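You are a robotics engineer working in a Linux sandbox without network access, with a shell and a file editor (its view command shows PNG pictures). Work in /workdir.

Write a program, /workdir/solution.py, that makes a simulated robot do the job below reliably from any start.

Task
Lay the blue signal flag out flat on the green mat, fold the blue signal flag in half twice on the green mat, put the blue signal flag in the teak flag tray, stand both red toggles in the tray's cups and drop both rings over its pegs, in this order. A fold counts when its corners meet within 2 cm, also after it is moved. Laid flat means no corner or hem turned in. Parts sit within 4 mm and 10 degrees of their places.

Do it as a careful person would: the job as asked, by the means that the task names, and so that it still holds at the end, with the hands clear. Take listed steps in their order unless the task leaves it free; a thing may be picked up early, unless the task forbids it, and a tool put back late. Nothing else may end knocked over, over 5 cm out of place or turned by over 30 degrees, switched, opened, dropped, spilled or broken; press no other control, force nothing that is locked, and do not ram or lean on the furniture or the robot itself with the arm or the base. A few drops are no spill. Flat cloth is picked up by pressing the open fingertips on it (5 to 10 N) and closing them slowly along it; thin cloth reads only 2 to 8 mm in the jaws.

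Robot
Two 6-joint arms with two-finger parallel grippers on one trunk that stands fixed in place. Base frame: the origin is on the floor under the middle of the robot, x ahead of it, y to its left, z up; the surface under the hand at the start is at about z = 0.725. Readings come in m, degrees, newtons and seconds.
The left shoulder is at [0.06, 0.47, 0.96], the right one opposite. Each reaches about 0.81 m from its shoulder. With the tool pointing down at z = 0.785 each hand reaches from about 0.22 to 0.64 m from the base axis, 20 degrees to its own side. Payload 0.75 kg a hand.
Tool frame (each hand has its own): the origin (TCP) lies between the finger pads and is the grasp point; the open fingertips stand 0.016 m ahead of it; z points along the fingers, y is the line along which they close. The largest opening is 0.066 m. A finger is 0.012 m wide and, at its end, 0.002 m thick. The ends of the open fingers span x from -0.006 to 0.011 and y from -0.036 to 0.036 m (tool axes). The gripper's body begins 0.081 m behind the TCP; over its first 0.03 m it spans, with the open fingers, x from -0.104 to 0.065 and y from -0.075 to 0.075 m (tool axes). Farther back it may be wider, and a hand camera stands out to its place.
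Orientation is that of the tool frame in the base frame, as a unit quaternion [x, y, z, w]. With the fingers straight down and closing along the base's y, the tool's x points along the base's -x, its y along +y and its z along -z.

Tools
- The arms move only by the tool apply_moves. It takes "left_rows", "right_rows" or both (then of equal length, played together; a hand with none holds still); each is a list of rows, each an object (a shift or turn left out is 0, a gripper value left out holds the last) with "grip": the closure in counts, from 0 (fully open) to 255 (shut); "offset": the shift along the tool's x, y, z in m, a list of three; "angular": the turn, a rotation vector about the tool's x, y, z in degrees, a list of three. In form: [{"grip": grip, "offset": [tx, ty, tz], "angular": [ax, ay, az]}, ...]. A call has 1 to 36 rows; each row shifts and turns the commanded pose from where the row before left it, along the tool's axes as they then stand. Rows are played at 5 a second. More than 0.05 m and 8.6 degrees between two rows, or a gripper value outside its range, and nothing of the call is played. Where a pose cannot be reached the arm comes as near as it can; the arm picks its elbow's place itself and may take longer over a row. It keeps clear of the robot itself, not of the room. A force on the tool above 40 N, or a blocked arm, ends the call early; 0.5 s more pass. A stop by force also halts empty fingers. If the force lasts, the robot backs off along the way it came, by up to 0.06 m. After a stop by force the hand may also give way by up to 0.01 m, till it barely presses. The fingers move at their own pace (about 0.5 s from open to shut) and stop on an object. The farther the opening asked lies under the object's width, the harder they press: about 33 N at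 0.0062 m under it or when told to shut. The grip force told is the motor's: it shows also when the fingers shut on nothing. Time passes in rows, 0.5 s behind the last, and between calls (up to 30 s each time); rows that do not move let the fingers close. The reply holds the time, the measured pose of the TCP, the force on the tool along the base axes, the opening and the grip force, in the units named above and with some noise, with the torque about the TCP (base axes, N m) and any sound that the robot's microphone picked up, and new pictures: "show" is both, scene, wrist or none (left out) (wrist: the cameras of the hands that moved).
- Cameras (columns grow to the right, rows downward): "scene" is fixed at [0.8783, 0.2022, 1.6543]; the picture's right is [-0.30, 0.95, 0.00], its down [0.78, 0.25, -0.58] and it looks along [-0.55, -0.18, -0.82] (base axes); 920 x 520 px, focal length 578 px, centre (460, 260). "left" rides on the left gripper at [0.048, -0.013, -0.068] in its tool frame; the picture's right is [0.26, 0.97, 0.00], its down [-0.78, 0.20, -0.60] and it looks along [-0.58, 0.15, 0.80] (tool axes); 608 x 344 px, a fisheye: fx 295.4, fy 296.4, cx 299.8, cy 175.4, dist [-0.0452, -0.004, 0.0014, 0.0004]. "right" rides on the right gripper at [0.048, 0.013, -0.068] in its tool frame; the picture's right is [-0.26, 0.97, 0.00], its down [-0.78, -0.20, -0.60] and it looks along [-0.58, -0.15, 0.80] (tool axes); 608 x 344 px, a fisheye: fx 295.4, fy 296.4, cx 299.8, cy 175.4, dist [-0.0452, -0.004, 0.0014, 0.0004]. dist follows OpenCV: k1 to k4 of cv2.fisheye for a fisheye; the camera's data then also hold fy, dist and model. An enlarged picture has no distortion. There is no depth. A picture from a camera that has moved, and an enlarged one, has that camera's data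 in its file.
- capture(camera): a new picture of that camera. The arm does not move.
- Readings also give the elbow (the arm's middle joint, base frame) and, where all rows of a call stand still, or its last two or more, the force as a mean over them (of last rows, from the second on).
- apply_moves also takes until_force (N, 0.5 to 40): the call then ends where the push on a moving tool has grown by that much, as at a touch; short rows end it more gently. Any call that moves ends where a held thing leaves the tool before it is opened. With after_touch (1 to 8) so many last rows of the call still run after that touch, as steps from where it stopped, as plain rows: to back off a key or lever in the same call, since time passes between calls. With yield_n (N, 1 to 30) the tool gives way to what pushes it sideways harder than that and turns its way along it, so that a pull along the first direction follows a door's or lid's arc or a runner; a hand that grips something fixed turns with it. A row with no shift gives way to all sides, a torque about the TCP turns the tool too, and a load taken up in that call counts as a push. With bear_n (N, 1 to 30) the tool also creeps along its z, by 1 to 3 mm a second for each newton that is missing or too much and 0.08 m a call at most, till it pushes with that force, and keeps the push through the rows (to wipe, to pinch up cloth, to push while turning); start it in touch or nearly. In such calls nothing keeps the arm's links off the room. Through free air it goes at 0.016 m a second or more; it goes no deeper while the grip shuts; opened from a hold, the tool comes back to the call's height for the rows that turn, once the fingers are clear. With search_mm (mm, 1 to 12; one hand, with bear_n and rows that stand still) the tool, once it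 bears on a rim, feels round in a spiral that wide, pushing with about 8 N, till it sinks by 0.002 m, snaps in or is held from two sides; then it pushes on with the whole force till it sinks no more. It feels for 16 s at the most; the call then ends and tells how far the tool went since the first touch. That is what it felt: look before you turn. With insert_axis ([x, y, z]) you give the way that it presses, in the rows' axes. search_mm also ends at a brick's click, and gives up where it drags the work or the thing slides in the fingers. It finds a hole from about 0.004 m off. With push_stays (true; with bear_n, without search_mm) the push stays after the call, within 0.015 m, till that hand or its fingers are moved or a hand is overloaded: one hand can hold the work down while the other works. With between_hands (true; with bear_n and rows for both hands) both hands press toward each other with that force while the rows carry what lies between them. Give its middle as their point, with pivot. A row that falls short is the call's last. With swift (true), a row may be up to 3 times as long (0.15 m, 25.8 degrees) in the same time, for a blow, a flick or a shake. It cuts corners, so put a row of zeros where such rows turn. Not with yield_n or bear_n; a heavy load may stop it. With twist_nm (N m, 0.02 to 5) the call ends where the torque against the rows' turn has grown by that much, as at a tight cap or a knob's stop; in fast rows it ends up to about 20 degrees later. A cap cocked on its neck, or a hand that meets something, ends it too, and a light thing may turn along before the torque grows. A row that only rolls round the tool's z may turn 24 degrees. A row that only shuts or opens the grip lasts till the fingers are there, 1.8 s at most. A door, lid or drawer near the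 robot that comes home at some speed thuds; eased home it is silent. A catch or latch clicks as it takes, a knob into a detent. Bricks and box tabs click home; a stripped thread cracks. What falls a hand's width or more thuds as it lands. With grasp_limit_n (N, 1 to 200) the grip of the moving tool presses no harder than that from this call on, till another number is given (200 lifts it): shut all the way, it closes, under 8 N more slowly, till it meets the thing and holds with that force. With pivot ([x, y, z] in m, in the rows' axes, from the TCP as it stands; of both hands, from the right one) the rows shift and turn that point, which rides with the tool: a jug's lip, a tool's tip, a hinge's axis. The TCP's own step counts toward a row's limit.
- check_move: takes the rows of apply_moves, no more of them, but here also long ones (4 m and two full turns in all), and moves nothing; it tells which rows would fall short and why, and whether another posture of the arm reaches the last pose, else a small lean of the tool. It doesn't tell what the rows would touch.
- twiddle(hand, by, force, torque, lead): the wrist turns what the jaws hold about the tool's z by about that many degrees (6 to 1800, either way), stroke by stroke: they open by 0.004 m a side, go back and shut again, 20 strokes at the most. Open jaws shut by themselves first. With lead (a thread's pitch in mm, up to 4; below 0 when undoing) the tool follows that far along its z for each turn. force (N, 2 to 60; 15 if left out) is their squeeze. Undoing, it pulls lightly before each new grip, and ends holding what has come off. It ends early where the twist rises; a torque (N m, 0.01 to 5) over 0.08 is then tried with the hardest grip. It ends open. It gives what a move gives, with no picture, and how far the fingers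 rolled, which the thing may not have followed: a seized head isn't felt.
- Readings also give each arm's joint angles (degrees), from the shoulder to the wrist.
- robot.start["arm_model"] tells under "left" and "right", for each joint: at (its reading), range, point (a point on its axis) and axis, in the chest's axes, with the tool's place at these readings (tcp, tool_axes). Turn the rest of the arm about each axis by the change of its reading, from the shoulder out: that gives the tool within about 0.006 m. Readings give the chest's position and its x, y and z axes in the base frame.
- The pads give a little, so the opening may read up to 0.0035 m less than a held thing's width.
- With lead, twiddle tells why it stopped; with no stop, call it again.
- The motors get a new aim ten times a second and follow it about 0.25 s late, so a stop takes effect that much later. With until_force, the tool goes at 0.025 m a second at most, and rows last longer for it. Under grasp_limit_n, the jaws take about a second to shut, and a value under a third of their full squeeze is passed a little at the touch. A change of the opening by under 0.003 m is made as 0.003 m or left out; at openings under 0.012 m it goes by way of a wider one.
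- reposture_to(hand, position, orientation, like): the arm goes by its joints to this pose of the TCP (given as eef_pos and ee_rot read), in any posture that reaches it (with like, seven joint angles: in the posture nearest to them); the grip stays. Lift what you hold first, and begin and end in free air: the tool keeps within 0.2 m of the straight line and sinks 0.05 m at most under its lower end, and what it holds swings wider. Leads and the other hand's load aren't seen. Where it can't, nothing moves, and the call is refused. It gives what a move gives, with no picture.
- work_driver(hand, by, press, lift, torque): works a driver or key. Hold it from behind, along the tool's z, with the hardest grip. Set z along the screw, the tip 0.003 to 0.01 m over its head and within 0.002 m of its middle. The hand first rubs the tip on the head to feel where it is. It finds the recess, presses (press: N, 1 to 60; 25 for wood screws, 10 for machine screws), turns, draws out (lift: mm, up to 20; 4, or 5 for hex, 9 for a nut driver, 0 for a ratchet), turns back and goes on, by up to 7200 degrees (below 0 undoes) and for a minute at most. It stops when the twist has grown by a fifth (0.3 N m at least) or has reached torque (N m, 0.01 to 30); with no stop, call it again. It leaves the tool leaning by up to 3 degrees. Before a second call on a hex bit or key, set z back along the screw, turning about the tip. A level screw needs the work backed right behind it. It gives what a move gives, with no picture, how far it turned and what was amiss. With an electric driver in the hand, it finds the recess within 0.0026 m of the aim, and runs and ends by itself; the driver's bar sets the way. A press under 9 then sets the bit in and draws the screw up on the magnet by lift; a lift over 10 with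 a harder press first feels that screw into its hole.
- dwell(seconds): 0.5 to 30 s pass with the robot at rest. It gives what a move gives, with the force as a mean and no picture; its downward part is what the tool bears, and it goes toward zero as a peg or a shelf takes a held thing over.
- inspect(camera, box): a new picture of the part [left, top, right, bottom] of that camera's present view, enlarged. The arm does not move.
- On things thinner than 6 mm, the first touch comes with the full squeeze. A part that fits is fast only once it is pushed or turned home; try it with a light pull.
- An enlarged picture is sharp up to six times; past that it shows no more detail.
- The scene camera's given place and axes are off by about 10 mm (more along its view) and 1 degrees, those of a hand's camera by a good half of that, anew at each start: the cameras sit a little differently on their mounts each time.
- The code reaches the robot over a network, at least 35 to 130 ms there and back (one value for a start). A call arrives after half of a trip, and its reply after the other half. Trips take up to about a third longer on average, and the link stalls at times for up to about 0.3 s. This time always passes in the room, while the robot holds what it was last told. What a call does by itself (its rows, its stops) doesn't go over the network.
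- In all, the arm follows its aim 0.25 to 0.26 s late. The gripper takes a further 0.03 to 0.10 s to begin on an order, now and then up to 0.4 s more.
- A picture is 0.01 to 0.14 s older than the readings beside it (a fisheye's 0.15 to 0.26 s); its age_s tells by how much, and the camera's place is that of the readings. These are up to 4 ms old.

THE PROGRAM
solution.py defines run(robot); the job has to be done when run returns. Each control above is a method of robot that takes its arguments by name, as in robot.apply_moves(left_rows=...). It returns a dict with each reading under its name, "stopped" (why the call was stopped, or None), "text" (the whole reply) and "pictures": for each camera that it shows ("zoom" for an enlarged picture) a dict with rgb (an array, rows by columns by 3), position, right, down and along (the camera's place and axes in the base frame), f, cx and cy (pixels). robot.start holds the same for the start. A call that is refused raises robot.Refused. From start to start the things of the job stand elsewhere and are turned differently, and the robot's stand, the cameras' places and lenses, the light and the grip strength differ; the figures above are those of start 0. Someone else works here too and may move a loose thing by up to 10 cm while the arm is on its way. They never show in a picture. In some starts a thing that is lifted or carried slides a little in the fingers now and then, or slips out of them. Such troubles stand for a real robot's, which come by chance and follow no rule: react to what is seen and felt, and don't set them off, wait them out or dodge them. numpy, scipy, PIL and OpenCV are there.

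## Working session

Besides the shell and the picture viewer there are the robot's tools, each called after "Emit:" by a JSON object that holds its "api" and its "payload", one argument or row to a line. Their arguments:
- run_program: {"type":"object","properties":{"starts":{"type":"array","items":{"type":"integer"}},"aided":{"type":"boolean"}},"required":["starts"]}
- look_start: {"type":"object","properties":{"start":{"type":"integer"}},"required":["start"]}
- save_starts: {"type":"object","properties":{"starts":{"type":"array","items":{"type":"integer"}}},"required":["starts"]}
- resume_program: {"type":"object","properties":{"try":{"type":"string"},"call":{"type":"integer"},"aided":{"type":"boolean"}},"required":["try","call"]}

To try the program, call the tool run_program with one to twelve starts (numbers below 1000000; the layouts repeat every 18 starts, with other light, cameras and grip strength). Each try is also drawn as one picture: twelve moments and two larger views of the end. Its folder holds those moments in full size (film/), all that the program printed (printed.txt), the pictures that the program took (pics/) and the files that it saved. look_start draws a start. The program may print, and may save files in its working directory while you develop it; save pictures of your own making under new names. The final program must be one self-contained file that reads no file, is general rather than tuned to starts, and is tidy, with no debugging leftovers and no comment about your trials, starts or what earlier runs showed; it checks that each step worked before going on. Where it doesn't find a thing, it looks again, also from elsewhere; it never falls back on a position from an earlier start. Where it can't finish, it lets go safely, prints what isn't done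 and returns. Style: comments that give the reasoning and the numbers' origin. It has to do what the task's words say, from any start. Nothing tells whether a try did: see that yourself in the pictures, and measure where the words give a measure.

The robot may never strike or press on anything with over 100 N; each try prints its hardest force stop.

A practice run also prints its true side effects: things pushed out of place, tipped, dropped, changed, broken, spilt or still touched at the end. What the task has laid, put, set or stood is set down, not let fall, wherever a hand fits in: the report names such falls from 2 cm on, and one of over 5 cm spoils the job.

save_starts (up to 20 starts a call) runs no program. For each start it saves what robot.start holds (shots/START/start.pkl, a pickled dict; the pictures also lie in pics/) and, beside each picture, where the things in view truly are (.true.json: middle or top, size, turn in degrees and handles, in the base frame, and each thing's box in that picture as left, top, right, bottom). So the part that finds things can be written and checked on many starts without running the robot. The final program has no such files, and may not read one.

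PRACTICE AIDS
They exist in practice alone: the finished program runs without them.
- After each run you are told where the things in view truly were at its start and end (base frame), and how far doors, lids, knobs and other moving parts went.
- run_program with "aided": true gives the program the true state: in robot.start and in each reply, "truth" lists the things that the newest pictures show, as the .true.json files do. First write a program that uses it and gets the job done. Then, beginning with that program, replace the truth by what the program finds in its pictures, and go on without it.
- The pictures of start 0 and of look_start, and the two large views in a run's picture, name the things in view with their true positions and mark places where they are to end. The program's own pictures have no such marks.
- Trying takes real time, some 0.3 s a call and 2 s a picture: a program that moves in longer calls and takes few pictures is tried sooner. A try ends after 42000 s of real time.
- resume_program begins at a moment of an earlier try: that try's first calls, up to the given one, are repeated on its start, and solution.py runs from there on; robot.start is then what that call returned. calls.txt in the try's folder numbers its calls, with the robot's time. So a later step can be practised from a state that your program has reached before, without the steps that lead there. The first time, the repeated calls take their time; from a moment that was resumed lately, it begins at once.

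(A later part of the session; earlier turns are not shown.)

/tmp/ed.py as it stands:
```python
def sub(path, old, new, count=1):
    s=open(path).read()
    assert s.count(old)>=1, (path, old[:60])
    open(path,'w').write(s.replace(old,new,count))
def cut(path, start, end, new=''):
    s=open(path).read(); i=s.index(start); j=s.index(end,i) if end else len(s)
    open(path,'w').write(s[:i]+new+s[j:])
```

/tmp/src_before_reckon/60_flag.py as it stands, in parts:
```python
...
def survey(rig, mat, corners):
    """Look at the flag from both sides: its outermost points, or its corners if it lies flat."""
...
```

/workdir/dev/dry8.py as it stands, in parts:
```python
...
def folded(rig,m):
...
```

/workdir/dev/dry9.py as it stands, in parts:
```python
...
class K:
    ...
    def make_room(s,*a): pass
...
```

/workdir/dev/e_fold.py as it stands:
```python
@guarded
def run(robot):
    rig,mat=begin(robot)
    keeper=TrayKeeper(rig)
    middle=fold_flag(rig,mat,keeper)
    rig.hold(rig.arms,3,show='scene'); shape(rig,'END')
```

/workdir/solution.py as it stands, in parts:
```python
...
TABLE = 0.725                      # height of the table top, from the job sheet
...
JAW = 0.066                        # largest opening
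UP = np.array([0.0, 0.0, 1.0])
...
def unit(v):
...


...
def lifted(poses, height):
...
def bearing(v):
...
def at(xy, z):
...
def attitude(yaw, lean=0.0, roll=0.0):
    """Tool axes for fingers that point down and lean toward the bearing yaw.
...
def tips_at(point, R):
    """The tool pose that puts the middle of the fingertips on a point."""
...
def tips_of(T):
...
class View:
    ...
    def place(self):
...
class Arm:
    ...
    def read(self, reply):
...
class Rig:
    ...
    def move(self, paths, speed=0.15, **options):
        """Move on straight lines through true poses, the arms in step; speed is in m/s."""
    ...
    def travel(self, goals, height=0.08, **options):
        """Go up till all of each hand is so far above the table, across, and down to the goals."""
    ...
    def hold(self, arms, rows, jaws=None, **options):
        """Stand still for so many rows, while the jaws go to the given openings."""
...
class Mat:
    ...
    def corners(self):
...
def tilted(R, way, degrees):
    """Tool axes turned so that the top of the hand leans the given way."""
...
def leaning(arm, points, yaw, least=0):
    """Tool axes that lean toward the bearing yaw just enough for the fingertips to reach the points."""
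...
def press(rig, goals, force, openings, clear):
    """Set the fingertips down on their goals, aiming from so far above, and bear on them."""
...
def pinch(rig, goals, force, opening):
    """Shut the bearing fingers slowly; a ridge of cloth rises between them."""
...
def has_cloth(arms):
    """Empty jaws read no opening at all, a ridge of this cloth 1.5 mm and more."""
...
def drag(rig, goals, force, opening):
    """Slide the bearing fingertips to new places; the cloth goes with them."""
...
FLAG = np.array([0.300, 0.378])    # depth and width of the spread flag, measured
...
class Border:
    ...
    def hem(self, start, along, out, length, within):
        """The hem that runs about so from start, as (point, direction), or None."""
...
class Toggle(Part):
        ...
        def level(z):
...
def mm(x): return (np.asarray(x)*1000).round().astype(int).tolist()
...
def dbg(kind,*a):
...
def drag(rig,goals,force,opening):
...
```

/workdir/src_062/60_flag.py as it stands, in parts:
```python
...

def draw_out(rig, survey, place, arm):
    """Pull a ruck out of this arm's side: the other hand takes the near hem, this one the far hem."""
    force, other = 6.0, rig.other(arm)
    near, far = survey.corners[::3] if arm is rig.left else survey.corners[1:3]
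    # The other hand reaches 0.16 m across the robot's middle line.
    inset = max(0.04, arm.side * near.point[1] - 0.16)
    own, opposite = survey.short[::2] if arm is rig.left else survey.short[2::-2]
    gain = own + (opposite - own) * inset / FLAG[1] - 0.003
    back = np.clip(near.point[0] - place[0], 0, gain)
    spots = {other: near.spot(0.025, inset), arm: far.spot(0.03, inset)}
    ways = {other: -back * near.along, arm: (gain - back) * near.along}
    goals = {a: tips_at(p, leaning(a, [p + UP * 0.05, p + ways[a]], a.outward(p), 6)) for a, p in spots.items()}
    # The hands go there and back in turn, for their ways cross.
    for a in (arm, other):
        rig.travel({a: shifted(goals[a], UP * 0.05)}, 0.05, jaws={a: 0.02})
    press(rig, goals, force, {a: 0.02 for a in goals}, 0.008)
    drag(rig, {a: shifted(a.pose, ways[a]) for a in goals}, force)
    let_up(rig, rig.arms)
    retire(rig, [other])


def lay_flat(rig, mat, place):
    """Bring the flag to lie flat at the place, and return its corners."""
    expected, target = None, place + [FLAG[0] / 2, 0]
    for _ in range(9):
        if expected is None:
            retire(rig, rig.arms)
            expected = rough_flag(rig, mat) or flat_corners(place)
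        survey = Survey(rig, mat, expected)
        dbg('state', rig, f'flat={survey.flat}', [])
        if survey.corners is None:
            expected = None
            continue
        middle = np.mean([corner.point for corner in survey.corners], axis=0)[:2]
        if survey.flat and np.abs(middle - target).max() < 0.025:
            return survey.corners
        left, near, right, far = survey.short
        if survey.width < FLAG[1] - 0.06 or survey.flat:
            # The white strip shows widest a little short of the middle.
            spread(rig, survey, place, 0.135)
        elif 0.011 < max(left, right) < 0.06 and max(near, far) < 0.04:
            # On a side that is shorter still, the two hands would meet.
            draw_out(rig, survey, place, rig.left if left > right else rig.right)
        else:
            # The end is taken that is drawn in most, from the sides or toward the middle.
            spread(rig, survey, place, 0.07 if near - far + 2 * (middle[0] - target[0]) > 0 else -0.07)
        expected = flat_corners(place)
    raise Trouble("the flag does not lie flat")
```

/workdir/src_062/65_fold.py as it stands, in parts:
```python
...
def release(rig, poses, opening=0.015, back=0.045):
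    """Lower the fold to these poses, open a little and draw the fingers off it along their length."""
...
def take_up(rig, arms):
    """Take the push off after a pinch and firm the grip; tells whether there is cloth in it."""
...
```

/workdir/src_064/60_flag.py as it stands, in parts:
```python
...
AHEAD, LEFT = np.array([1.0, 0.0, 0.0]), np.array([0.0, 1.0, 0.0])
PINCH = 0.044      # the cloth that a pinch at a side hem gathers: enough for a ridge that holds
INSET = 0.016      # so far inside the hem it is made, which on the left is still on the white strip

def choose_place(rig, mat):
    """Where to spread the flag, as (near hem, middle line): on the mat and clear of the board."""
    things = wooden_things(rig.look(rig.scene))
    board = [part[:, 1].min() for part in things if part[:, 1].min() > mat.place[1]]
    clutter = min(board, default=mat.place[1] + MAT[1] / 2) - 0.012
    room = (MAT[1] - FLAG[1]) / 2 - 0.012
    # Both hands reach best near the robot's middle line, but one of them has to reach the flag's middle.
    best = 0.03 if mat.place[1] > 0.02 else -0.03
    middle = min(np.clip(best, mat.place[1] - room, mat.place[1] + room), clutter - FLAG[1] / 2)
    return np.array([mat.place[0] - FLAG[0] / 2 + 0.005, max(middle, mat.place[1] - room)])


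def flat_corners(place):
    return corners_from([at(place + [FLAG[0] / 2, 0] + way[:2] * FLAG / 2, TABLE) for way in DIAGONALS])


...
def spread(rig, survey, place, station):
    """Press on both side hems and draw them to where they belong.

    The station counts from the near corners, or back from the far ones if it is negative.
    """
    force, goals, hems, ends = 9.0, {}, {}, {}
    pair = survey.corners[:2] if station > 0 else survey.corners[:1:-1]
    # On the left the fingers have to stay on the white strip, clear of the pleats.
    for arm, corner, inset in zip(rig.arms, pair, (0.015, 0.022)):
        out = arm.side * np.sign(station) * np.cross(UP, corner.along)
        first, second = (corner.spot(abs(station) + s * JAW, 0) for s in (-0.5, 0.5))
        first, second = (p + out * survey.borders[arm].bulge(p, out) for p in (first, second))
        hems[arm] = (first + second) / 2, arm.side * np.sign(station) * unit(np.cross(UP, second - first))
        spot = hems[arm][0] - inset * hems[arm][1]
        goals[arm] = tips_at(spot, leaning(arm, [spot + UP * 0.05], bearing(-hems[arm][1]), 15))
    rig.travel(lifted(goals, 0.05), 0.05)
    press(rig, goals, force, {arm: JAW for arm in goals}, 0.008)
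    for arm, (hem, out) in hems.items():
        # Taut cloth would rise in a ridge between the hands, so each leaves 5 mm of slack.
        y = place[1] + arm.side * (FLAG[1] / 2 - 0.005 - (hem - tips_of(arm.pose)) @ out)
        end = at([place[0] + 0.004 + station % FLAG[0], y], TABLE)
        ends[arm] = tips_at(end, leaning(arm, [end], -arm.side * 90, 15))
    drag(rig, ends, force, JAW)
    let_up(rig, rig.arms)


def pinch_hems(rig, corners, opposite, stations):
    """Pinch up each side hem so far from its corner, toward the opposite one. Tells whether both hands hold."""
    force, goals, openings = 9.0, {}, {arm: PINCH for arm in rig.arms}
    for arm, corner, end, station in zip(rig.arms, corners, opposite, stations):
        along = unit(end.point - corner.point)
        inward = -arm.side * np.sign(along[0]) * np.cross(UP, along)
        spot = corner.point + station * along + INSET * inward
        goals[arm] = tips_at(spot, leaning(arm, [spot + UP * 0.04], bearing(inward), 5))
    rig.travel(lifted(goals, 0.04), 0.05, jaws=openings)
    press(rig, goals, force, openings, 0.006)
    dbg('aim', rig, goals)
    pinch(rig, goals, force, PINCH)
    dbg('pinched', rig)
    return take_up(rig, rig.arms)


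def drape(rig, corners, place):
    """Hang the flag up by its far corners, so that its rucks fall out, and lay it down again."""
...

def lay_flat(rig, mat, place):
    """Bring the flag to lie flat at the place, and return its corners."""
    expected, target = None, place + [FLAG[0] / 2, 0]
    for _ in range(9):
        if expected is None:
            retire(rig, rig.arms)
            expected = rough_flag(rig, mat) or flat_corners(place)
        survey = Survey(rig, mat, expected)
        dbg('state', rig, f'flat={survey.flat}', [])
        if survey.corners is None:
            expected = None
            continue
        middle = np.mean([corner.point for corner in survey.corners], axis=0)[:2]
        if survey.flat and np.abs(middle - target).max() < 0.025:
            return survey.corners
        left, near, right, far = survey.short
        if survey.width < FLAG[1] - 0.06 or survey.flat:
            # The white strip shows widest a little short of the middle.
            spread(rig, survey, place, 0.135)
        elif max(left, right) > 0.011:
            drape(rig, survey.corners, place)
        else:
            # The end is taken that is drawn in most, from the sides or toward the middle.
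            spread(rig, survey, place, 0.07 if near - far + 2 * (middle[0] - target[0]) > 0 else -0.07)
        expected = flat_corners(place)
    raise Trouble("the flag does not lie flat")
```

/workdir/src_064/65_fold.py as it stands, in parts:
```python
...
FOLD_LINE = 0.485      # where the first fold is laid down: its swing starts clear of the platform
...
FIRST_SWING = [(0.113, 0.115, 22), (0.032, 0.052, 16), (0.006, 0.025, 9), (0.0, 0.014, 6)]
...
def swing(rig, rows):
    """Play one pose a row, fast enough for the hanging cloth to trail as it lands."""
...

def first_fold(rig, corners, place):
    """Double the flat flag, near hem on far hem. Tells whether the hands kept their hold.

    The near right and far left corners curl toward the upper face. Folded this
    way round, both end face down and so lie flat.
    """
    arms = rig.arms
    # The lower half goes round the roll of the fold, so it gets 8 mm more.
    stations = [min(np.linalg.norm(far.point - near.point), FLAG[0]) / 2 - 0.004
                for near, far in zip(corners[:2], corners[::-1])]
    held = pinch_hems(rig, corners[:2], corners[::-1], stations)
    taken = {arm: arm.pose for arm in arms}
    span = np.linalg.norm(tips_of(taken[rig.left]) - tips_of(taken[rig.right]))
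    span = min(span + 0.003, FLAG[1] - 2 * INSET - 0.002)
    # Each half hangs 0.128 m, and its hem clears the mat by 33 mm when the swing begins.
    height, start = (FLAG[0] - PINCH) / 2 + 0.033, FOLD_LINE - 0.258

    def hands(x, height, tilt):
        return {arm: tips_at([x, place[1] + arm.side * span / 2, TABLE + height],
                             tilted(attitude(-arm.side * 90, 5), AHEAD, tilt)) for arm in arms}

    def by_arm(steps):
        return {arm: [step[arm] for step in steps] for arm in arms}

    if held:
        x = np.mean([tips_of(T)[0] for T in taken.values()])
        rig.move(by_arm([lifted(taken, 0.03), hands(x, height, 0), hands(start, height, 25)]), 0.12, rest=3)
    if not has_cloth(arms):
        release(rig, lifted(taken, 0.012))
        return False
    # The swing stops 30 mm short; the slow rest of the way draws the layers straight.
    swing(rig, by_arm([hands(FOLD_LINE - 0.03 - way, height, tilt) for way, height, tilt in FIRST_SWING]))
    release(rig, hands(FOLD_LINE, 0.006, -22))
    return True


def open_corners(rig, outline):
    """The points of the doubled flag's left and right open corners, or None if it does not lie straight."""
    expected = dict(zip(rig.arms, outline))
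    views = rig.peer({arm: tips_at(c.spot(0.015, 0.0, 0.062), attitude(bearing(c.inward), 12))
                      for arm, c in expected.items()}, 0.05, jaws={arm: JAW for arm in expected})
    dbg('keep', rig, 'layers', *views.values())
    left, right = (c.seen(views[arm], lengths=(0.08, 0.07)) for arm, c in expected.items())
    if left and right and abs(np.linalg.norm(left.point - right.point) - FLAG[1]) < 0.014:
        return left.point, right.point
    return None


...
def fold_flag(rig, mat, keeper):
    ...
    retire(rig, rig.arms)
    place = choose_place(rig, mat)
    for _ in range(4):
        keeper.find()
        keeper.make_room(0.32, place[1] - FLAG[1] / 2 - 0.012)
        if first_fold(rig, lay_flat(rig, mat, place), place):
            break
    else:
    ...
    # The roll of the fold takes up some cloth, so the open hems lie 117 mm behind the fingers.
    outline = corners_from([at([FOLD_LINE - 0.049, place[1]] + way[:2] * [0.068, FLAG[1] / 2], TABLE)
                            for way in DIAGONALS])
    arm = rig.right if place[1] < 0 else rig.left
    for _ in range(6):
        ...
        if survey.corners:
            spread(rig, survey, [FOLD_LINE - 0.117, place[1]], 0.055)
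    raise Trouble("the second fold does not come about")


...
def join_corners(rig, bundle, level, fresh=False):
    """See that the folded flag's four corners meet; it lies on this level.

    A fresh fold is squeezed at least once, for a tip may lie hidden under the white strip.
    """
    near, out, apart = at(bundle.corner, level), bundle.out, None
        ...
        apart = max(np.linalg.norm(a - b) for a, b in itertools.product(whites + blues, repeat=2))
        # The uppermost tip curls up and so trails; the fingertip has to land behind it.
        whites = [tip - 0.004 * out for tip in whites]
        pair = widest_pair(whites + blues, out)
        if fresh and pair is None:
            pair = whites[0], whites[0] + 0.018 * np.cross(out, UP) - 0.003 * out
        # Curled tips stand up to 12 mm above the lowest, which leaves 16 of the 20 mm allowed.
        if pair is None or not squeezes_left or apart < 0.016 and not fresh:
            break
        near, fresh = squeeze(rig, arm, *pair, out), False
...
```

View /workdir/dev/m.png

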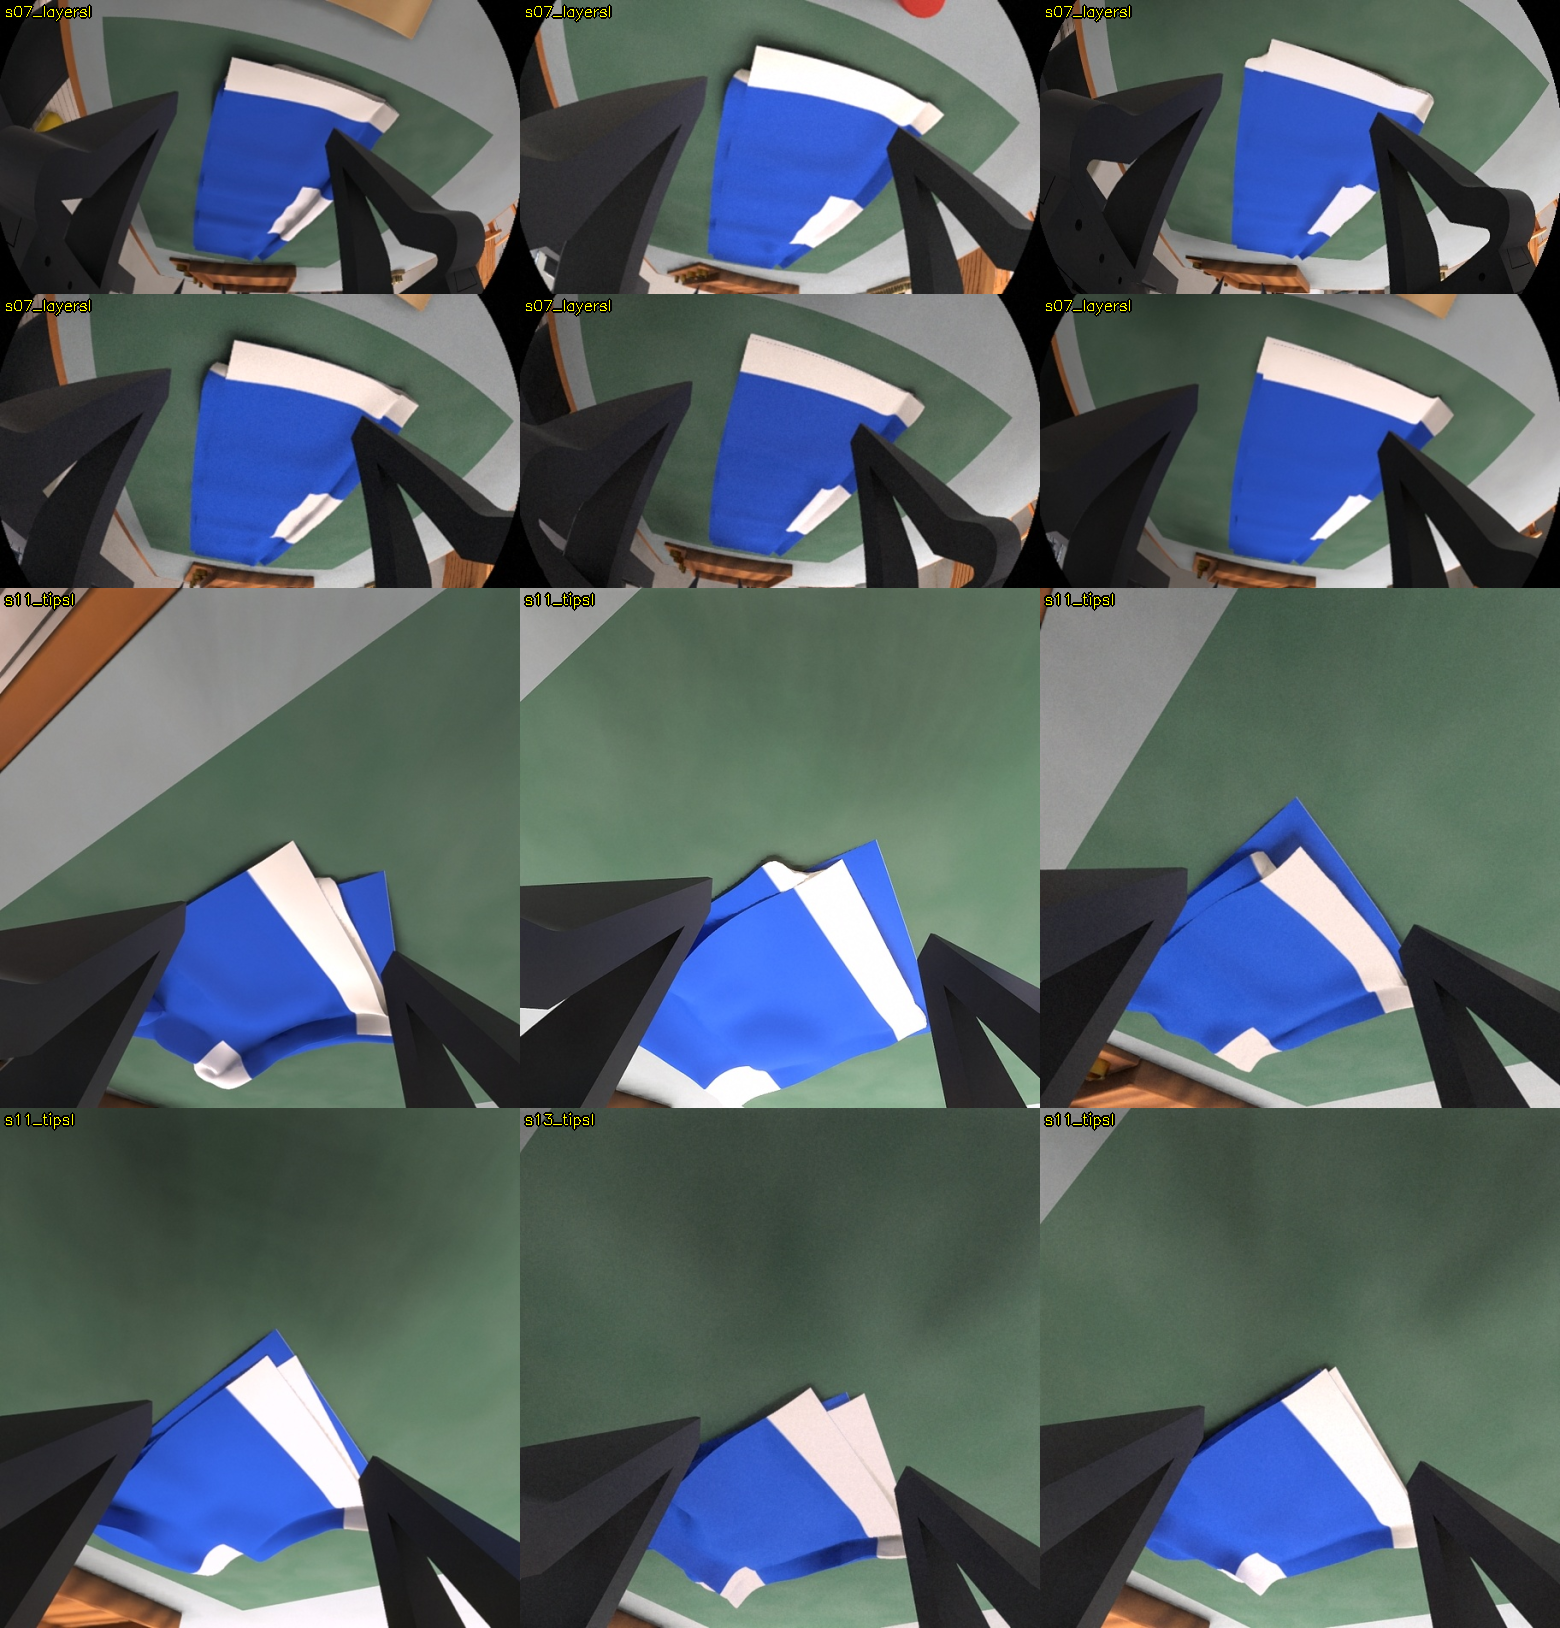

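```bash
cd /workdir; cat > /tmp/e2.py <<'E'
exec(open('/tmp/ed.py').read())
old=open('src_062/60_flag.py').read()
draw=old[old.index('def draw_out(rig'):old.index('def lay_flat')].replace('for a in goals}, force)','for a in goals}, force, 0.02)')
cut('src/60_flag.py','def pinch_hems(rig','def lay_flat',draw)
sub('src/60_flag.py','''        elif max(left, right) > 0.011:
            drape(rig, survey.corners, place)
''','''        elif 0.011 < max(left, right) < 0.06 and max(near, far) < 0.04:
            # On a side that is shorter still, the two hands would meet.
            draw_out(rig, survey, place, rig.left if left > right else rig.right)
''')
cut('src/60_flag.py','PINCH = 0.044','\n\ndef choose_place','SIDESTEP = 0.035   # the first fold is drawn so far to the right as it is laid down\n')
cut('src/60_flag.py','    # Both hands reach best near','def flat_corners','''    # Both hands reach best near the robot's middle line, but one of them has to reach the fold's middle.
    best = 0.03 if mat.place[1] > 0.02 else -0.03
    middle = min(max(best, mat.place[1] - room) + SIDESTEP, mat.place[1] + room, clutter - FLAG[1] / 2)
    return np.array([mat.place[0] - FLAG[0] / 2 + 0.005, max(middle, mat.place[1] - room)])


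''')
sub('src/60_flag.py','force, goals, hems, ends = 9.0, {}, {}, {}','force, opening, goals, hems, ends = 9.0, 0.054, {}, {}, {}')
sub('src/60_flag.py','(0.015, 0.022)','(0.013, 0.022)')
sub('src/60_flag.py','abs(station) + s * JAW, 0)','abs(station) + s * opening, 0)')
sub('src/60_flag.py','press(rig, goals, force, {arm: JAW for arm in goals}, 0.008)','press(rig, goals, force, {arm: opening for arm in goals}, 0.008)')
sub('src/60_flag.py','drag(rig, ends, force, JAW)','drag(rig, ends, force, opening)')
sub('src/60_flag.py','''            # The white strip shows widest a little short of the middle.
            spread(rig, survey, place, 0.135)''','''            # From the middle on, the roll of a pleat overhangs the white strip, and no fingertip may catch it.
            spread(rig, survey, place, 0.121)''')
cut('src/65_fold.py','def first_fold','def open_corners','''def first_fold(rig, corners, place):
    """Double the flat flag, near hem on far hem. Tells whether the hands kept their hold.

    The near right and far left corners curl toward the upper face. Folded this
    way round, both end face down and so lie flat.
    """
    arms, opening, force, goals = rig.arms, 0.044, 9.0, {}
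    for arm, near, far in zip(arms, corners, corners[::-1]):
        along, length = unit(far.point - near.point), np.linalg.norm(far.point - near.point)
        inward = -arm.side * np.cross(UP, along)
        # The lower half goes round the roll of the fold, so the pinch is 4 mm short of the middle.
        spot = near.point + (min(length, FLAG[0]) / 2 - 0.004) * along + 0.016 * inward
        goals[arm] = tips_at(spot, leaning(arm, [spot + UP * 0.04], bearing(inward), 5))
    rig.travel(lifted(goals, 0.04), 0.05, jaws={arm: opening for arm in arms})
    press(rig, goals, force, {arm: opening for arm in arms}, 0.006)
    dbg('aim', rig, goals)
    pinch(rig, goals, force, opening)
    dbg('pinched', rig)
    taken = {arm: arm.pose for arm in arms}
    span = np.linalg.norm(tips_of(taken[rig.left]) - tips_of(taken[rig.right]))
    span = min(span + 0.003, FLAG[1] - 0.034)
    # Each half hangs 0.128 m, and its hem clears the mat by 33 mm when the swing begins.
    height, start = (FLAG[0] - opening) / 2 + 0.033, FOLD_LINE - 0.258

    def hands(x, height, tilt, right=0.0):
        return {arm: tips_at([x, place[1] - right + arm.side * span / 2, TABLE + height],
                             tilted(attitude(-arm.side * 90, 5), AHEAD, tilt)) for arm in arms}

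    def by_arm(steps):
        return {arm: [step[arm] for step in steps] for arm in arms}

    if take_up(rig, arms):
        x = np.mean([tips_of(T)[0] for T in taken.values()])
        rig.move(by_arm([lifted(taken, 0.03), hands(x, height, 0), hands(start, height, 25)]), 0.12, rest=3)
    if not has_cloth(arms):
        release(rig, lifted(taken, 0.012))
        return False
    dbg('pairs', rig, 'HUNG')
    # The swing stops 30 mm short; the slow rest of the way draws the layers straight.
    swing(rig, by_arm([hands(FOLD_LINE - 0.03 - way, height, tilt) for way, height, tilt in FIRST_SWING]))
    dbg('pairs', rig, 'SWUNG')
    # The curled far left corner may have landed turned under; a pull to the right rolls it out.
    rig.move(hands(FOLD_LINE - 0.018, 0.012, 0, SIDESTEP), 0.06)
    dbg('pairs', rig, 'PULLED')
    release(rig, hands(FOLD_LINE, 0.006, -22, SIDESTEP))
    return True


''')
sub('src/65_fold.py','keeper.make_room(0.32, place[1] - FLAG[1] / 2 - 0.012)','keeper.make_room(0.32, line - FLAG[1] / 2)')
sub('src/65_fold.py','''    place = choose_place(rig, mat)
''','''    place = choose_place(rig, mat)
    line = place[1] - SIDESTEP
''')
sub('src/65_fold.py','at([FOLD_LINE - 0.049, place[1]]','at([FOLD_LINE - 0.049, line]')
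sub('src/65_fold.py','arm = rig.right if place[1] < 0 else rig.left','arm = rig.right if line < 0 else rig.left')
sub('src/65_fold.py','[FOLD_LINE - 0.117, place[1]], 0.055)','[FOLD_LINE - 0.117, line], 0.055)')
# squeeze only where the tips are seen apart
sub('src/65_fold.py','''        if fresh and pair is None:
            pair = whites[0], whites[0] + 0.018 * np.cross(out, UP) - 0.003 * out
        # Curled tips stand up to 12 mm above the lowest, which leaves 16 of the 20 mm allowed.
        if pair is None or not squeezes_left or apart < 0.016 and not fresh:
''','''        # A squeeze leaves the tips some 12 mm apart itself, so it is not made for less than 16 mm.
        if pair is None or not squeezes_left or apart < 0.016:
''')
sub('src/65_fold.py','''    """See that the folded flag's four corners meet; it lies on this level.

    A fresh fold is squeezed at least once, for a tip may lie hidden under the white strip.
    """''','''    """See that the folded flag's four corners meet; it lies on this level, and may be freshly folded."""''')
sub('src/65_fold.py',"# The uppermost tip curls up and so trails; the fingertip has to land behind it.","# One white tip may hide the other, so the fingertip lands a little farther in, on both.")
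E
python3 /tmp/e2.py && python3 dev/build.py dev/full.py && for s in 0 14 16; do python3 dev/dry9.py $s; done 2>&1 | cut -c1-200 | head -30; python3 dev/build.py dev/e_fold.py && python3 dev/lint.py solution.py | head -5
```

```text
All done.
0 0.415 0.005 200.79999999999671

All done.
14 0.465 -0.095 202.99999999999656

All done.
16 0.415 0.105 201.79999999999666
```

```bash
cd /workdir; sed -i 's/    for _ in range(9):\n        if expected/X/' src/60_flag.py; python3 - <<'E'
exec(open('/tmp/ed.py').read())
sub('src/60_flag.py','for _ in range(9):','for _ in range(7):')
E
python3 dev/build.py dev/e_fold.py; cp -r src src_065
```

```text
(no output)
```

Emit:
{"api": "run_program", "payload": {
  "starts": [263,264,266,267,268,269,270,271,272,273,256,257],
  "aided": true
}}

```text
start 263: the program ran to its end; ended at 110 s after 81 calls; force stops 0; side effects: none; picture: runs/065_start263/film.png
truly, at the start (base frame, m): blue signal flag middle [0.416, 0.07, 0.732], its own corners [[0.277, 0.191, 0.725], [0.268, -0.063, 0.736], [0.568, -0.055, 0.725], [0.572, 0.14, 0.727]], 63% lying open; green mat top [0.415, 0.055, 0.725], turned -90.0 degrees; teak flag tray inside top [0.442, -0.31, 0.731], turned -82.0 degrees; teak flag tray middle [0.417, -0.313, 0.741], turned -82.0 degrees; flag toggle middle [0.313, 0.499, 0.747], turned -75.0 degrees; halyard ring middle [0.26, 0.478, 0.728], turned -14.0 degrees; flag toggle middle [0.401, 0.323, 0.756], turned 74.0 degrees; halyard ring middle [0.28, 0.316, 0.734], turned 148.0 degrees; toggle board middle [0.351, 0.381, 0.733], turned -91.0 degrees
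truly, at the end (base frame, m): blue signal flag middle [0.388, 0.004, 0.731], its own corners [[0.313, 0.088, 0.725], [0.32, 0.083, 0.725], [0.317, 0.09, 0.725], [0.329, 0.076, 0.727]], 22% lying open; green mat top [0.415, 0.055, 0.725], turned -90.0 degrees; teak flag tray inside top [0.451, -0.366, 0.731], turned -81.0 degrees; teak flag tray middle [0.426, -0.37, 0.741], turned -81.0 degrees; flag toggle middle [0.313, 0.499, 0.747], turned -75.0 degrees; halyard ring middle [0.26, 0.478, 0.728], turned -14.0 degrees; flag toggle middle [0.401, 0.323, 0.756], turned 74.0 degrees; halyard ring middle [0.28, 0.316, 0.734], turned 148.0 degrees; toggle board middle [0.351, 0.381, 0.733], turned -91.0 degrees

start 264: the program ran to its end; ended at 128 s after 96 calls; force stops 1, the hardest at 44 N; side effects: none; picture: runs/065_start264/film.png
truly, at the start (base frame, m): blue signal flag middle [0.416, 0.12, 0.732], its own corners [[0.277, 0.241, 0.725], [0.268, -0.013, 0.736], [0.568, -0.005, 0.725], [0.572, 0.19, 0.727]], 63% lying open; green mat top [0.415, 0.105, 0.725], turned -90.0 degrees; teak flag tray inside top [0.432, -0.278, 0.731], turned -93.0 degrees; teak flag tray middle [0.407, -0.277, 0.741], turned -93.0 degrees; flag toggle middle [0.259, 0.498, 0.747], turned 37.0 degrees; halyard ring middle [0.362, 0.527, 0.728], turned -75.0 degrees; flag toggle middle [0.326, 0.372, 0.756], turned 173.0 degrees; halyard ring middle [0.32, 0.439, 0.737], turned 144.0 degrees; toggle board middle [0.35, 0.435, 0.733], turned -90.0 degrees
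truly, at the end (base frame, m): blue signal flag middle [0.394, -0.002, 0.73], its own corners [[0.336, 0.1, 0.726], [0.339, 0.074, 0.725], [0.333, 0.085, 0.725], [0.343, 0.106, 0.725]], 22% lying open; green mat top [0.415, 0.105, 0.725], turned -90.0 degrees; teak flag tray inside top [0.435, -0.326, 0.731], turned -95.0 degrees; teak flag tray middle [0.41, -0.324, 0.741], turned -95.0 degrees; flag toggle middle [0.259, 0.498, 0.747], turned 37.0 degrees; halyard ring middle [0.362, 0.527, 0.728], turned -75.0 degrees; flag toggle middle [0.326, 0.372, 0.756], turned 173.0 degrees; halyard ring middle [0.32, 0.439, 0.737], turned 144.0 degrees; toggle board middle [0.35, 0.435, 0.733], turned -90.0 degrees

start 266: the program ran to its end; ended at 151 s after 117 calls; force stops 0; side effects: none; picture: runs/065_start266/film.png
truly, at the start (base frame, m): blue signal flag middle [0.466, -0.08, 0.732], its own corners [[0.327, 0.041, 0.725], [0.318, -0.213, 0.736], [0.618, -0.205, 0.725], [0.622, -0.01, 0.727]], 63% lying open; green mat top [0.465, -0.095, 0.725], turned -90.0 degrees; teak flag tray inside top [0.493, -0.411, 0.731], turned -72.0 degrees; teak flag tray middle [0.469, -0.418, 0.741], turned -72.0 degrees; flag toggle middle [0.437, 0.36, 0.747], turned -60.0 degrees; halyard ring middle [0.351, 0.316, 0.728], turned 21.0 degrees; flag toggle middle [0.305, 0.219, 0.734], turned 82.0 degrees; halyard ring middle [0.39, 0.246, 0.741], turned 167.0 degrees; toggle board middle [0.4, 0.235, 0.733], turned -90.0 degrees
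truly, at the end (base frame, m): blue signal flag middle [0.347, -0.045, 0.732], its own corners [[0.273, 0.017, 0.73], [0.295, 0.019, 0.725], [0.287, 0.023, 0.726], [0.285, 0.016, 0.732]], 18% lying open; green mat top [0.465, -0.095, 0.725], turned -90.0 degrees; teak flag tray inside top [0.493, -0.482, 0.731], turned -74.0 degrees; teak flag tray middle [0.469, -0.489, 0.741], turned -74.0 degrees; flag toggle middle [0.437, 0.36, 0.747], turned -60.0 degrees; halyard ring middle [0.351, 0.316, 0.728], turned 21.0 degrees; flag toggle middle [0.305, 0.219, 0.734], turned 82.0 degrees; halyard ring middle [0.39, 0.246, 0.741], turned 167.0 degrees; toggle board middle [0.4, 0.235, 0.733], turned -90.0 degrees

start 267: the program ran to its end; ended at 120 s after 82 calls; force stops 0; side effects: none; picture: runs/065_start267/film.png
truly, at the start (base frame, m): blue signal flag middle [0.416, -0.03, 0.732], its own corners [[0.277, 0.091, 0.725], [0.268, -0.163, 0.736], [0.568, -0.155, 0.725], [0.572, 0.04, 0.727]], 63% lying open; green mat top [0.415, -0.045, 0.725], turned -90.0 degrees; teak flag tray inside top [0.394, -0.397, 0.731], turned -104.0 degrees; teak flag tray middle [0.37, -0.39, 0.741], turned -104.0 degrees; flag toggle middle [0.372, 0.427, 0.734], turned -155.0 degrees; halyard ring middle [0.298, 0.356, 0.734], turned -77.0 degrees; flag toggle middle [0.401, 0.374, 0.734], turned 162.0 degrees; halyard ring middle [0.425, 0.238, 0.735], turned -94.0 degrees; toggle board middle [0.35, 0.285, 0.733], turned -90.0 degrees
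truly, at the end (base frame, m): blue signal flag middle [0.388, -0.105, 0.733], its own corners [[0.317, -0.024, 0.731], [0.316, -0.025, 0.725], [0.318, -0.011, 0.73], [0.349, -0.035, 0.728]], 20% lying open; green mat top [0.415, -0.045, 0.725], turned -90.0 degrees; teak flag tray inside top [0.43, -0.482, 0.731], turned -104.0 degrees; teak flag tray middle [0.406, -0.476, 0.741], turned -104.0 degrees; flag toggle middle [0.372, 0.427, 0.734], turned -155.0 degrees; halyard ring middle [0.298, 0.356, 0.734], turned -77.0 degrees; flag toggle middle [0.401, 0.374, 0.734], turned 162.0 degrees; halyard ring middle [0.425, 0.238, 0.735], turned -94.0 degrees; toggle board middle [0.35, 0.285, 0.733], turned -90.0 degrees

start 268: the program ran to its end; ended at 143 s after 103 calls; force stops 0; side effects: none; picture: runs/065_start268/film.png
truly, at the start (base frame, m): blue signal flag middle [0.416, 0.12, 0.732], its own corners [[0.277, 0.241, 0.725], [0.268, -0.013, 0.736], [0.568, -0.005, 0.725], [0.572, 0.19, 0.727]], 63% lying open; green mat top [0.415, 0.105, 0.725], turned -90.0 degrees; teak flag tray inside top [0.39, -0.242, 0.731], turned -84.0 degrees; teak flag tray middle [0.365, -0.245, 0.741], turned -84.0 degrees; flag toggle middle [0.323, 0.539, 0.747], turned 119.0 degrees; halyard ring middle [0.299, 0.465, 0.742], turned 133.0 degrees; flag toggle middle [0.326, 0.34, 0.734], turned 2.0 degrees; halyard ring middle [0.318, 0.403, 0.744], turned -90.0 degrees; toggle board middle [0.35, 0.435, 0.733], turned -90.0 degrees
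truly, at the end (base frame, m): blue signal flag middle [0.384, 0.005, 0.731], its own corners [[0.324, 0.107, 0.725], [0.321, 0.082, 0.725], [0.323, 0.089, 0.725], [0.327, 0.106, 0.725]], 22% lying open; green mat top [0.415, 0.105, 0.725], turned -90.0 degrees; teak flag tray inside top [0.415, -0.323, 0.731], turned -84.0 degrees; teak flag tray middle [0.39, -0.326, 0.741], turned -84.0 degrees; flag toggle middle [0.323, 0.539, 0.747], turned 119.0 degrees; halyard ring middle [0.299, 0.465, 0.742], turned 133.0 degrees; flag toggle middle [0.326, 0.34, 0.734], turned 2.0 degrees; halyard ring middle [0.318, 0.403, 0.744], turned -90.0 degrees; toggle board middle [0.35, 0.435, 0.733], turned -90.0 degrees

start 269: the program ran to its end; ended at 158 s after 119 calls; force stops 0; side effects: none; picture: runs/065_start269/film.png
truly, at the start (base frame, m): blue signal flag middle [0.416, -0.03, 0.732], its own corners [[0.277, 0.091, 0.725], [0.268, -0.163, 0.736], [0.568, -0.155, 0.725], [0.572, 0.04, 0.727]], 63% lying open; green mat top [0.415, -0.045, 0.725], turned -90.0 degrees; teak flag tray inside top [0.426, -0.382, 0.731], turned -114.0 degrees; teak flag tray middle [0.403, -0.372, 0.741], turned -114.0 degrees; flag toggle middle [0.313, 0.401, 0.747], turned 142.0 degrees; halyard ring middle [0.371, 0.386, 0.728], turned -47.0 degrees; flag toggle middle [0.406, 0.215, 0.756], turned -60.0 degrees; halyard ring middle [0.361, 0.285, 0.737], turned -129.0 degrees; toggle board middle [0.348, 0.259, 0.733], turned -79.0 degrees
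truly, at the end (base frame, m): blue signal flag middle [0.345, -0.062, 0.732], its own corners [[0.297, 0.016, 0.733], [0.286, 0.019, 0.725], [0.276, 0.024, 0.725], [0.294, 0.002, 0.727]], 22% lying open; green mat top [0.415, -0.045, 0.725], turned -90.0 degrees; teak flag tray inside top [0.44, -0.504, 0.731], turned -114.0 degrees; teak flag tray middle [0.418, -0.494, 0.741], turned -114.0 degrees; flag toggle middle [0.313, 0.401, 0.747], turned 142.0 degrees; halyard ring middle [0.371, 0.386, 0.728], turned -47.0 degrees; flag toggle middle [0.406, 0.215, 0.756], turned -60.0 degrees; halyard ring middle [0.361, 0.285, 0.737], turned -129.0 degrees; toggle board middle [0.348, 0.259, 0.733], turned -79.0 degrees
The flag's corners may not quite meet: they seem 25 mm apart.

start 270: the program ran to its end; ended at 112 s after 84 calls; force stops 0; side effects: none; picture: runs/065_start270/film.png
truly, at the start (base frame, m): blue signal flag middle [0.416, 0.02, 0.732], its own corners [[0.277, 0.141, 0.725], [0.268, -0.113, 0.736], [0.568, -0.105, 0.725], [0.572, 0.09, 0.727]], 63% lying open; green mat top [0.415, 0.005, 0.725], turned -90.0 degrees; teak flag tray inside top [0.408, -0.359, 0.731], turned -66.0 degrees; teak flag tray middle [0.385, -0.369, 0.741], turned -66.0 degrees; flag toggle middle [0.268, 0.445, 0.747], turned 27.0 degrees; halyard ring middle [0.282, 0.4, 0.735], turned -65.0 degrees; flag toggle middle [0.329, 0.341, 0.756], turned -42.0 degrees; halyard ring middle [0.374, 0.336, 0.737], turned -177.0 degrees; toggle board middle [0.314, 0.325, 0.733], turned -98.0 degrees
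truly, at the end (base frame, m): blue signal flag middle [0.387, -0.115, 0.731], its own corners [[0.32, -0.031, 0.726], [0.321, -0.027, 0.725], [0.324, -0.016, 0.725], [0.333, -0.048, 0.726]], 23% lying open; green mat top [0.415, 0.005, 0.725], turned -90.0 degrees; teak flag tray inside top [0.428, -0.441, 0.731], turned -67.0 degrees; teak flag tray middle [0.405, -0.451, 0.741], turned -67.0 degrees; flag toggle middle [0.268, 0.445, 0.747], turned 27.0 degrees; halyard ring middle [0.282, 0.4, 0.735], turned -65.0 degrees; flag toggle middle [0.329, 0.341, 0.756], turned -42.0 degrees; halyard ring middle [0.374, 0.336, 0.737], turned -177.0 degrees; toggle board middle [0.314, 0.325, 0.733], turned -98.0 degrees

start 271: the program ran to its end; ended at 146 s after 109 calls; force stops 0; side effects: none; picture: runs/065_start271/film.png
truly, at the start (base frame, m): blue signal flag middle [0.466, -0.03, 0.732], its own corners [[0.327, 0.091, 0.725], [0.318, -0.163, 0.736], [0.618, -0.155, 0.725], [0.622, 0.04, 0.727]], 63% lying open; green mat top [0.465, -0.045, 0.725], turned -90.0 degrees; teak flag tray inside top [0.512, -0.373, 0.731], turned -96.0 degrees; teak flag tray middle [0.487, -0.371, 0.741], turned -96.0 degrees; flag toggle middle [0.302, 0.32, 0.734], turned 84.0 degrees; halyard ring middle [0.382, 0.382, 0.728], turned -20.0 degrees; flag toggle middle [0.498, 0.3, 0.734], turned -92.0 degrees; halyard ring middle [0.351, 0.215, 0.737], turned 100.0 degrees; toggle board middle [0.394, 0.277, 0.733], turned -94.0 degrees
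truly, at the end (base frame, m): blue signal flag middle [0.374, -0.08, 0.734], its own corners [[0.299, -0.003, 0.73], [0.319, -0.015, 0.725], [0.301, -0.014, 0.725], [0.338, -0.018, 0.73]], 21% lying open; green mat top [0.465, -0.045, 0.725], turned -90.0 degrees; teak flag tray inside top [0.514, -0.454, 0.731], turned -96.0 degrees; teak flag tray middle [0.489, -0.451, 0.741], turned -96.0 degrees; flag toggle middle [0.302, 0.32, 0.734], turned 84.0 degrees; halyard ring middle [0.382, 0.382, 0.728], turned -20.0 degrees; flag toggle middle [0.498, 0.3, 0.734], turned -92.0 degrees; halyard ring middle [0.351, 0.215, 0.737], turned 100.0 degrees; toggle board middle [0.394, 0.277, 0.733], turned -94.0 degrees

start 272: the program ran to its end; ended at 114 s after 84 calls; force stops 0; side effects: none; picture: runs/065_start272/film.png
truly, at the start (base frame, m): blue signal flag middle [0.416, 0.07, 0.732], its own corners [[0.277, 0.191, 0.725], [0.268, -0.063, 0.736], [0.568, -0.055, 0.725], [0.572, 0.14, 0.727]], 63% lying open; green mat top [0.415, 0.055, 0.725], turned -90.0 degrees; teak flag tray inside top [0.47, -0.278, 0.731], turned -106.0 degrees; teak flag tray middle [0.446, -0.271, 0.741], turned -106.0 degrees; flag toggle middle [0.272, 0.475, 0.747], turned -56.0 degrees; halyard ring middle [0.261, 0.421, 0.728], turned -168.0 degrees; flag toggle middle [0.381, 0.326, 0.756], turned -105.0 degrees; halyard ring middle [0.289, 0.363, 0.737], turned -153.0 degrees; toggle board middle [0.35, 0.385, 0.733], turned -90.0 degrees
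truly, at the end (base frame, m): blue signal flag middle [0.389, 0.0, 0.731], its own corners [[0.324, 0.096, 0.725], [0.319, 0.072, 0.725], [0.317, 0.082, 0.725], [0.334, 0.075, 0.726]], 23% lying open; green mat top [0.415, 0.055, 0.725], turned -90.0 degrees; teak flag tray inside top [0.469, -0.403, 0.731], turned -106.0 degrees; teak flag tray middle [0.445, -0.396, 0.741], turned -106.0 degrees; flag toggle middle [0.272, 0.475, 0.747], turned -56.0 degrees; halyard ring middle [0.261, 0.421, 0.728], turned -168.0 degrees; flag toggle middle [0.381, 0.326, 0.756], turned -105.0 degrees; halyard ring middle [0.289, 0.363, 0.737], turned -153.0 degrees; toggle board middle [0.35, 0.385, 0.733], turned -90.0 degrees

start 273: the program ran to its end; ended at 132 s after 96 calls; force stops 0; side effects: none; picture: runs/065_start273/film.png
truly, at the start (base frame, m): blue signal flag middle [0.416, -0.03, 0.732], its own corners [[0.277, 0.091, 0.725], [0.268, -0.163, 0.736], [0.568, -0.155, 0.725], [0.572, 0.04, 0.727]], 63% lying open; green mat top [0.415, -0.045, 0.725], turned -90.0 degrees; teak flag tray inside top [0.394, -0.436, 0.731], turned -101.0 degrees; teak flag tray middle [0.369, -0.431, 0.741], turned -101.0 degrees; flag toggle middle [0.297, 0.31, 0.734], turned -86.0 degrees; halyard ring middle [0.353, 0.386, 0.728], turned -95.0 degrees; flag toggle middle [0.429, 0.309, 0.756], turned 125.0 degrees; halyard ring middle [0.327, 0.241, 0.737], turned 90.0 degrees; toggle board middle [0.389, 0.27, 0.733], turned -91.0 degrees
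truly, at the end (base frame, m): blue signal flag middle [0.399, -0.116, 0.734], its own corners [[0.33, -0.041, 0.747], [0.333, -0.065, 0.725], [0.326, -0.024, 0.726], [0.347, -0.064, 0.736]], 21% lying open; green mat top [0.415, -0.045, 0.725], turned -90.0 degrees; teak flag tray inside top [0.438, -0.474, 0.731], turned -100.0 degrees; teak flag tray middle [0.413, -0.47, 0.741], turned -100.0 degrees; flag toggle middle [0.297, 0.31, 0.734], turned -86.0 degrees; halyard ring middle [0.353, 0.386, 0.728], turned -95.0 degrees; flag toggle middle [0.429, 0.309, 0.756], turned 125.0 degrees; halyard ring middle [0.327, 0.241, 0.737], turned 90.0 degrees; toggle board middle [0.389, 0.27, 0.733], turned -91.0 degrees
The flag's corners may not quite meet: they seem 28 mm apart.

start 256: the program ran to its end; ended at 137 s after 99 calls; force stops 0; side effects: none; picture: runs/065_start256/film.png
truly, at the start (base frame, m): blue signal flag middle [0.416, -0.03, 0.732], its own corners [[0.277, 0.091, 0.725], [0.268, -0.163, 0.736], [0.568, -0.155, 0.725], [0.572, 0.04, 0.727]], 63% lying open; green mat top [0.415, -0.045, 0.725], turned -90.0 degrees; teak flag tray inside top [0.422, -0.342, 0.731], turned -88.0 degrees; teak flag tray middle [0.397, -0.343, 0.741], turned -88.0 degrees; flag toggle middle [0.364, 0.338, 0.756], turned -177.0 degrees; halyard ring middle [0.373, 0.386, 0.728], turned -152.0 degrees; flag toggle middle [0.33, 0.276, 0.756], turned 63.0 degrees; halyard ring middle [0.31, 0.213, 0.737], turned 137.0 degrees; toggle board middle [0.345, 0.278, 0.733], turned -84.0 degrees
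truly, at the end (base frame, m): blue signal flag middle [0.368, -0.075, 0.731], its own corners [[0.3, 0.005, 0.736], [0.302, -0.031, 0.725], [0.294, 0.003, 0.725], [0.305, 0.012, 0.725]], 21% lying open; green mat top [0.415, -0.045, 0.725], turned -90.0 degrees; teak flag tray inside top [0.421, -0.443, 0.731], turned -88.0 degrees; teak flag tray middle [0.396, -0.443, 0.741], turned -88.0 degrees; flag toggle middle [0.364, 0.338, 0.756], turned -177.0 degrees; halyard ring middle [0.373, 0.386, 0.728], turned -152.0 degrees; flag toggle middle [0.33, 0.276, 0.756], turned 63.0 degrees; halyard ring middle [0.31, 0.213, 0.737], turned 137.0 degrees; toggle board middle [0.345, 0.278, 0.733], turned -84.0 degrees

start 257: the program ran to its end; ended at 154 s after 114 calls; force stops 0; side effects: none; picture: runs/065_start257/film.png
truly, at the start (base frame, m): blue signal flag middle [0.416, -0.03, 0.732], its own corners [[0.277, 0.091, 0.725], [0.268, -0.163, 0.736], [0.568, -0.155, 0.725], [0.572, 0.04, 0.727]], 63% lying open; green mat top [0.415, -0.045, 0.725], turned -90.0 degrees; teak flag tray inside top [0.41, -0.312, 0.731], turned -85.0 degrees; teak flag tray middle [0.385, -0.314, 0.741], turned -85.0 degrees; flag toggle middle [0.276, 0.396, 0.747], turned 141.0 degrees; halyard ring middle [0.334, 0.378, 0.728], turned -102.0 degrees; flag toggle middle [0.368, 0.281, 0.756], turned 175.0 degrees; halyard ring middle [0.416, 0.356, 0.734], turned -18.0 degrees; toggle board middle [0.35, 0.285, 0.733], turned -90.0 degrees
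truly, at the end (base frame, m): blue signal flag middle [0.34, -0.053, 0.733], its own corners [[0.284, 0.027, 0.733], [0.277, 0.018, 0.725], [0.274, 0.023, 0.733], [0.29, 0.007, 0.727]], 21% lying open; green mat top [0.415, -0.045, 0.725], turned -90.0 degrees; teak flag tray inside top [0.414, -0.444, 0.731], turned -86.0 degrees; teak flag tray middle [0.389, -0.446, 0.741], turned -86.0 degrees; flag toggle middle [0.276, 0.396, 0.747], turned 141.0 degrees; halyard ring middle [0.334, 0.378, 0.728], turned -102.0 degrees; flag toggle middle [0.368, 0.281, 0.756], turned 175.0 degrees; halyard ring middle [0.416, 0.356, 0.734], turned -18.0 degrees; toggle board middle [0.35, 0.285, 0.733], turned -90.0 degrees
```

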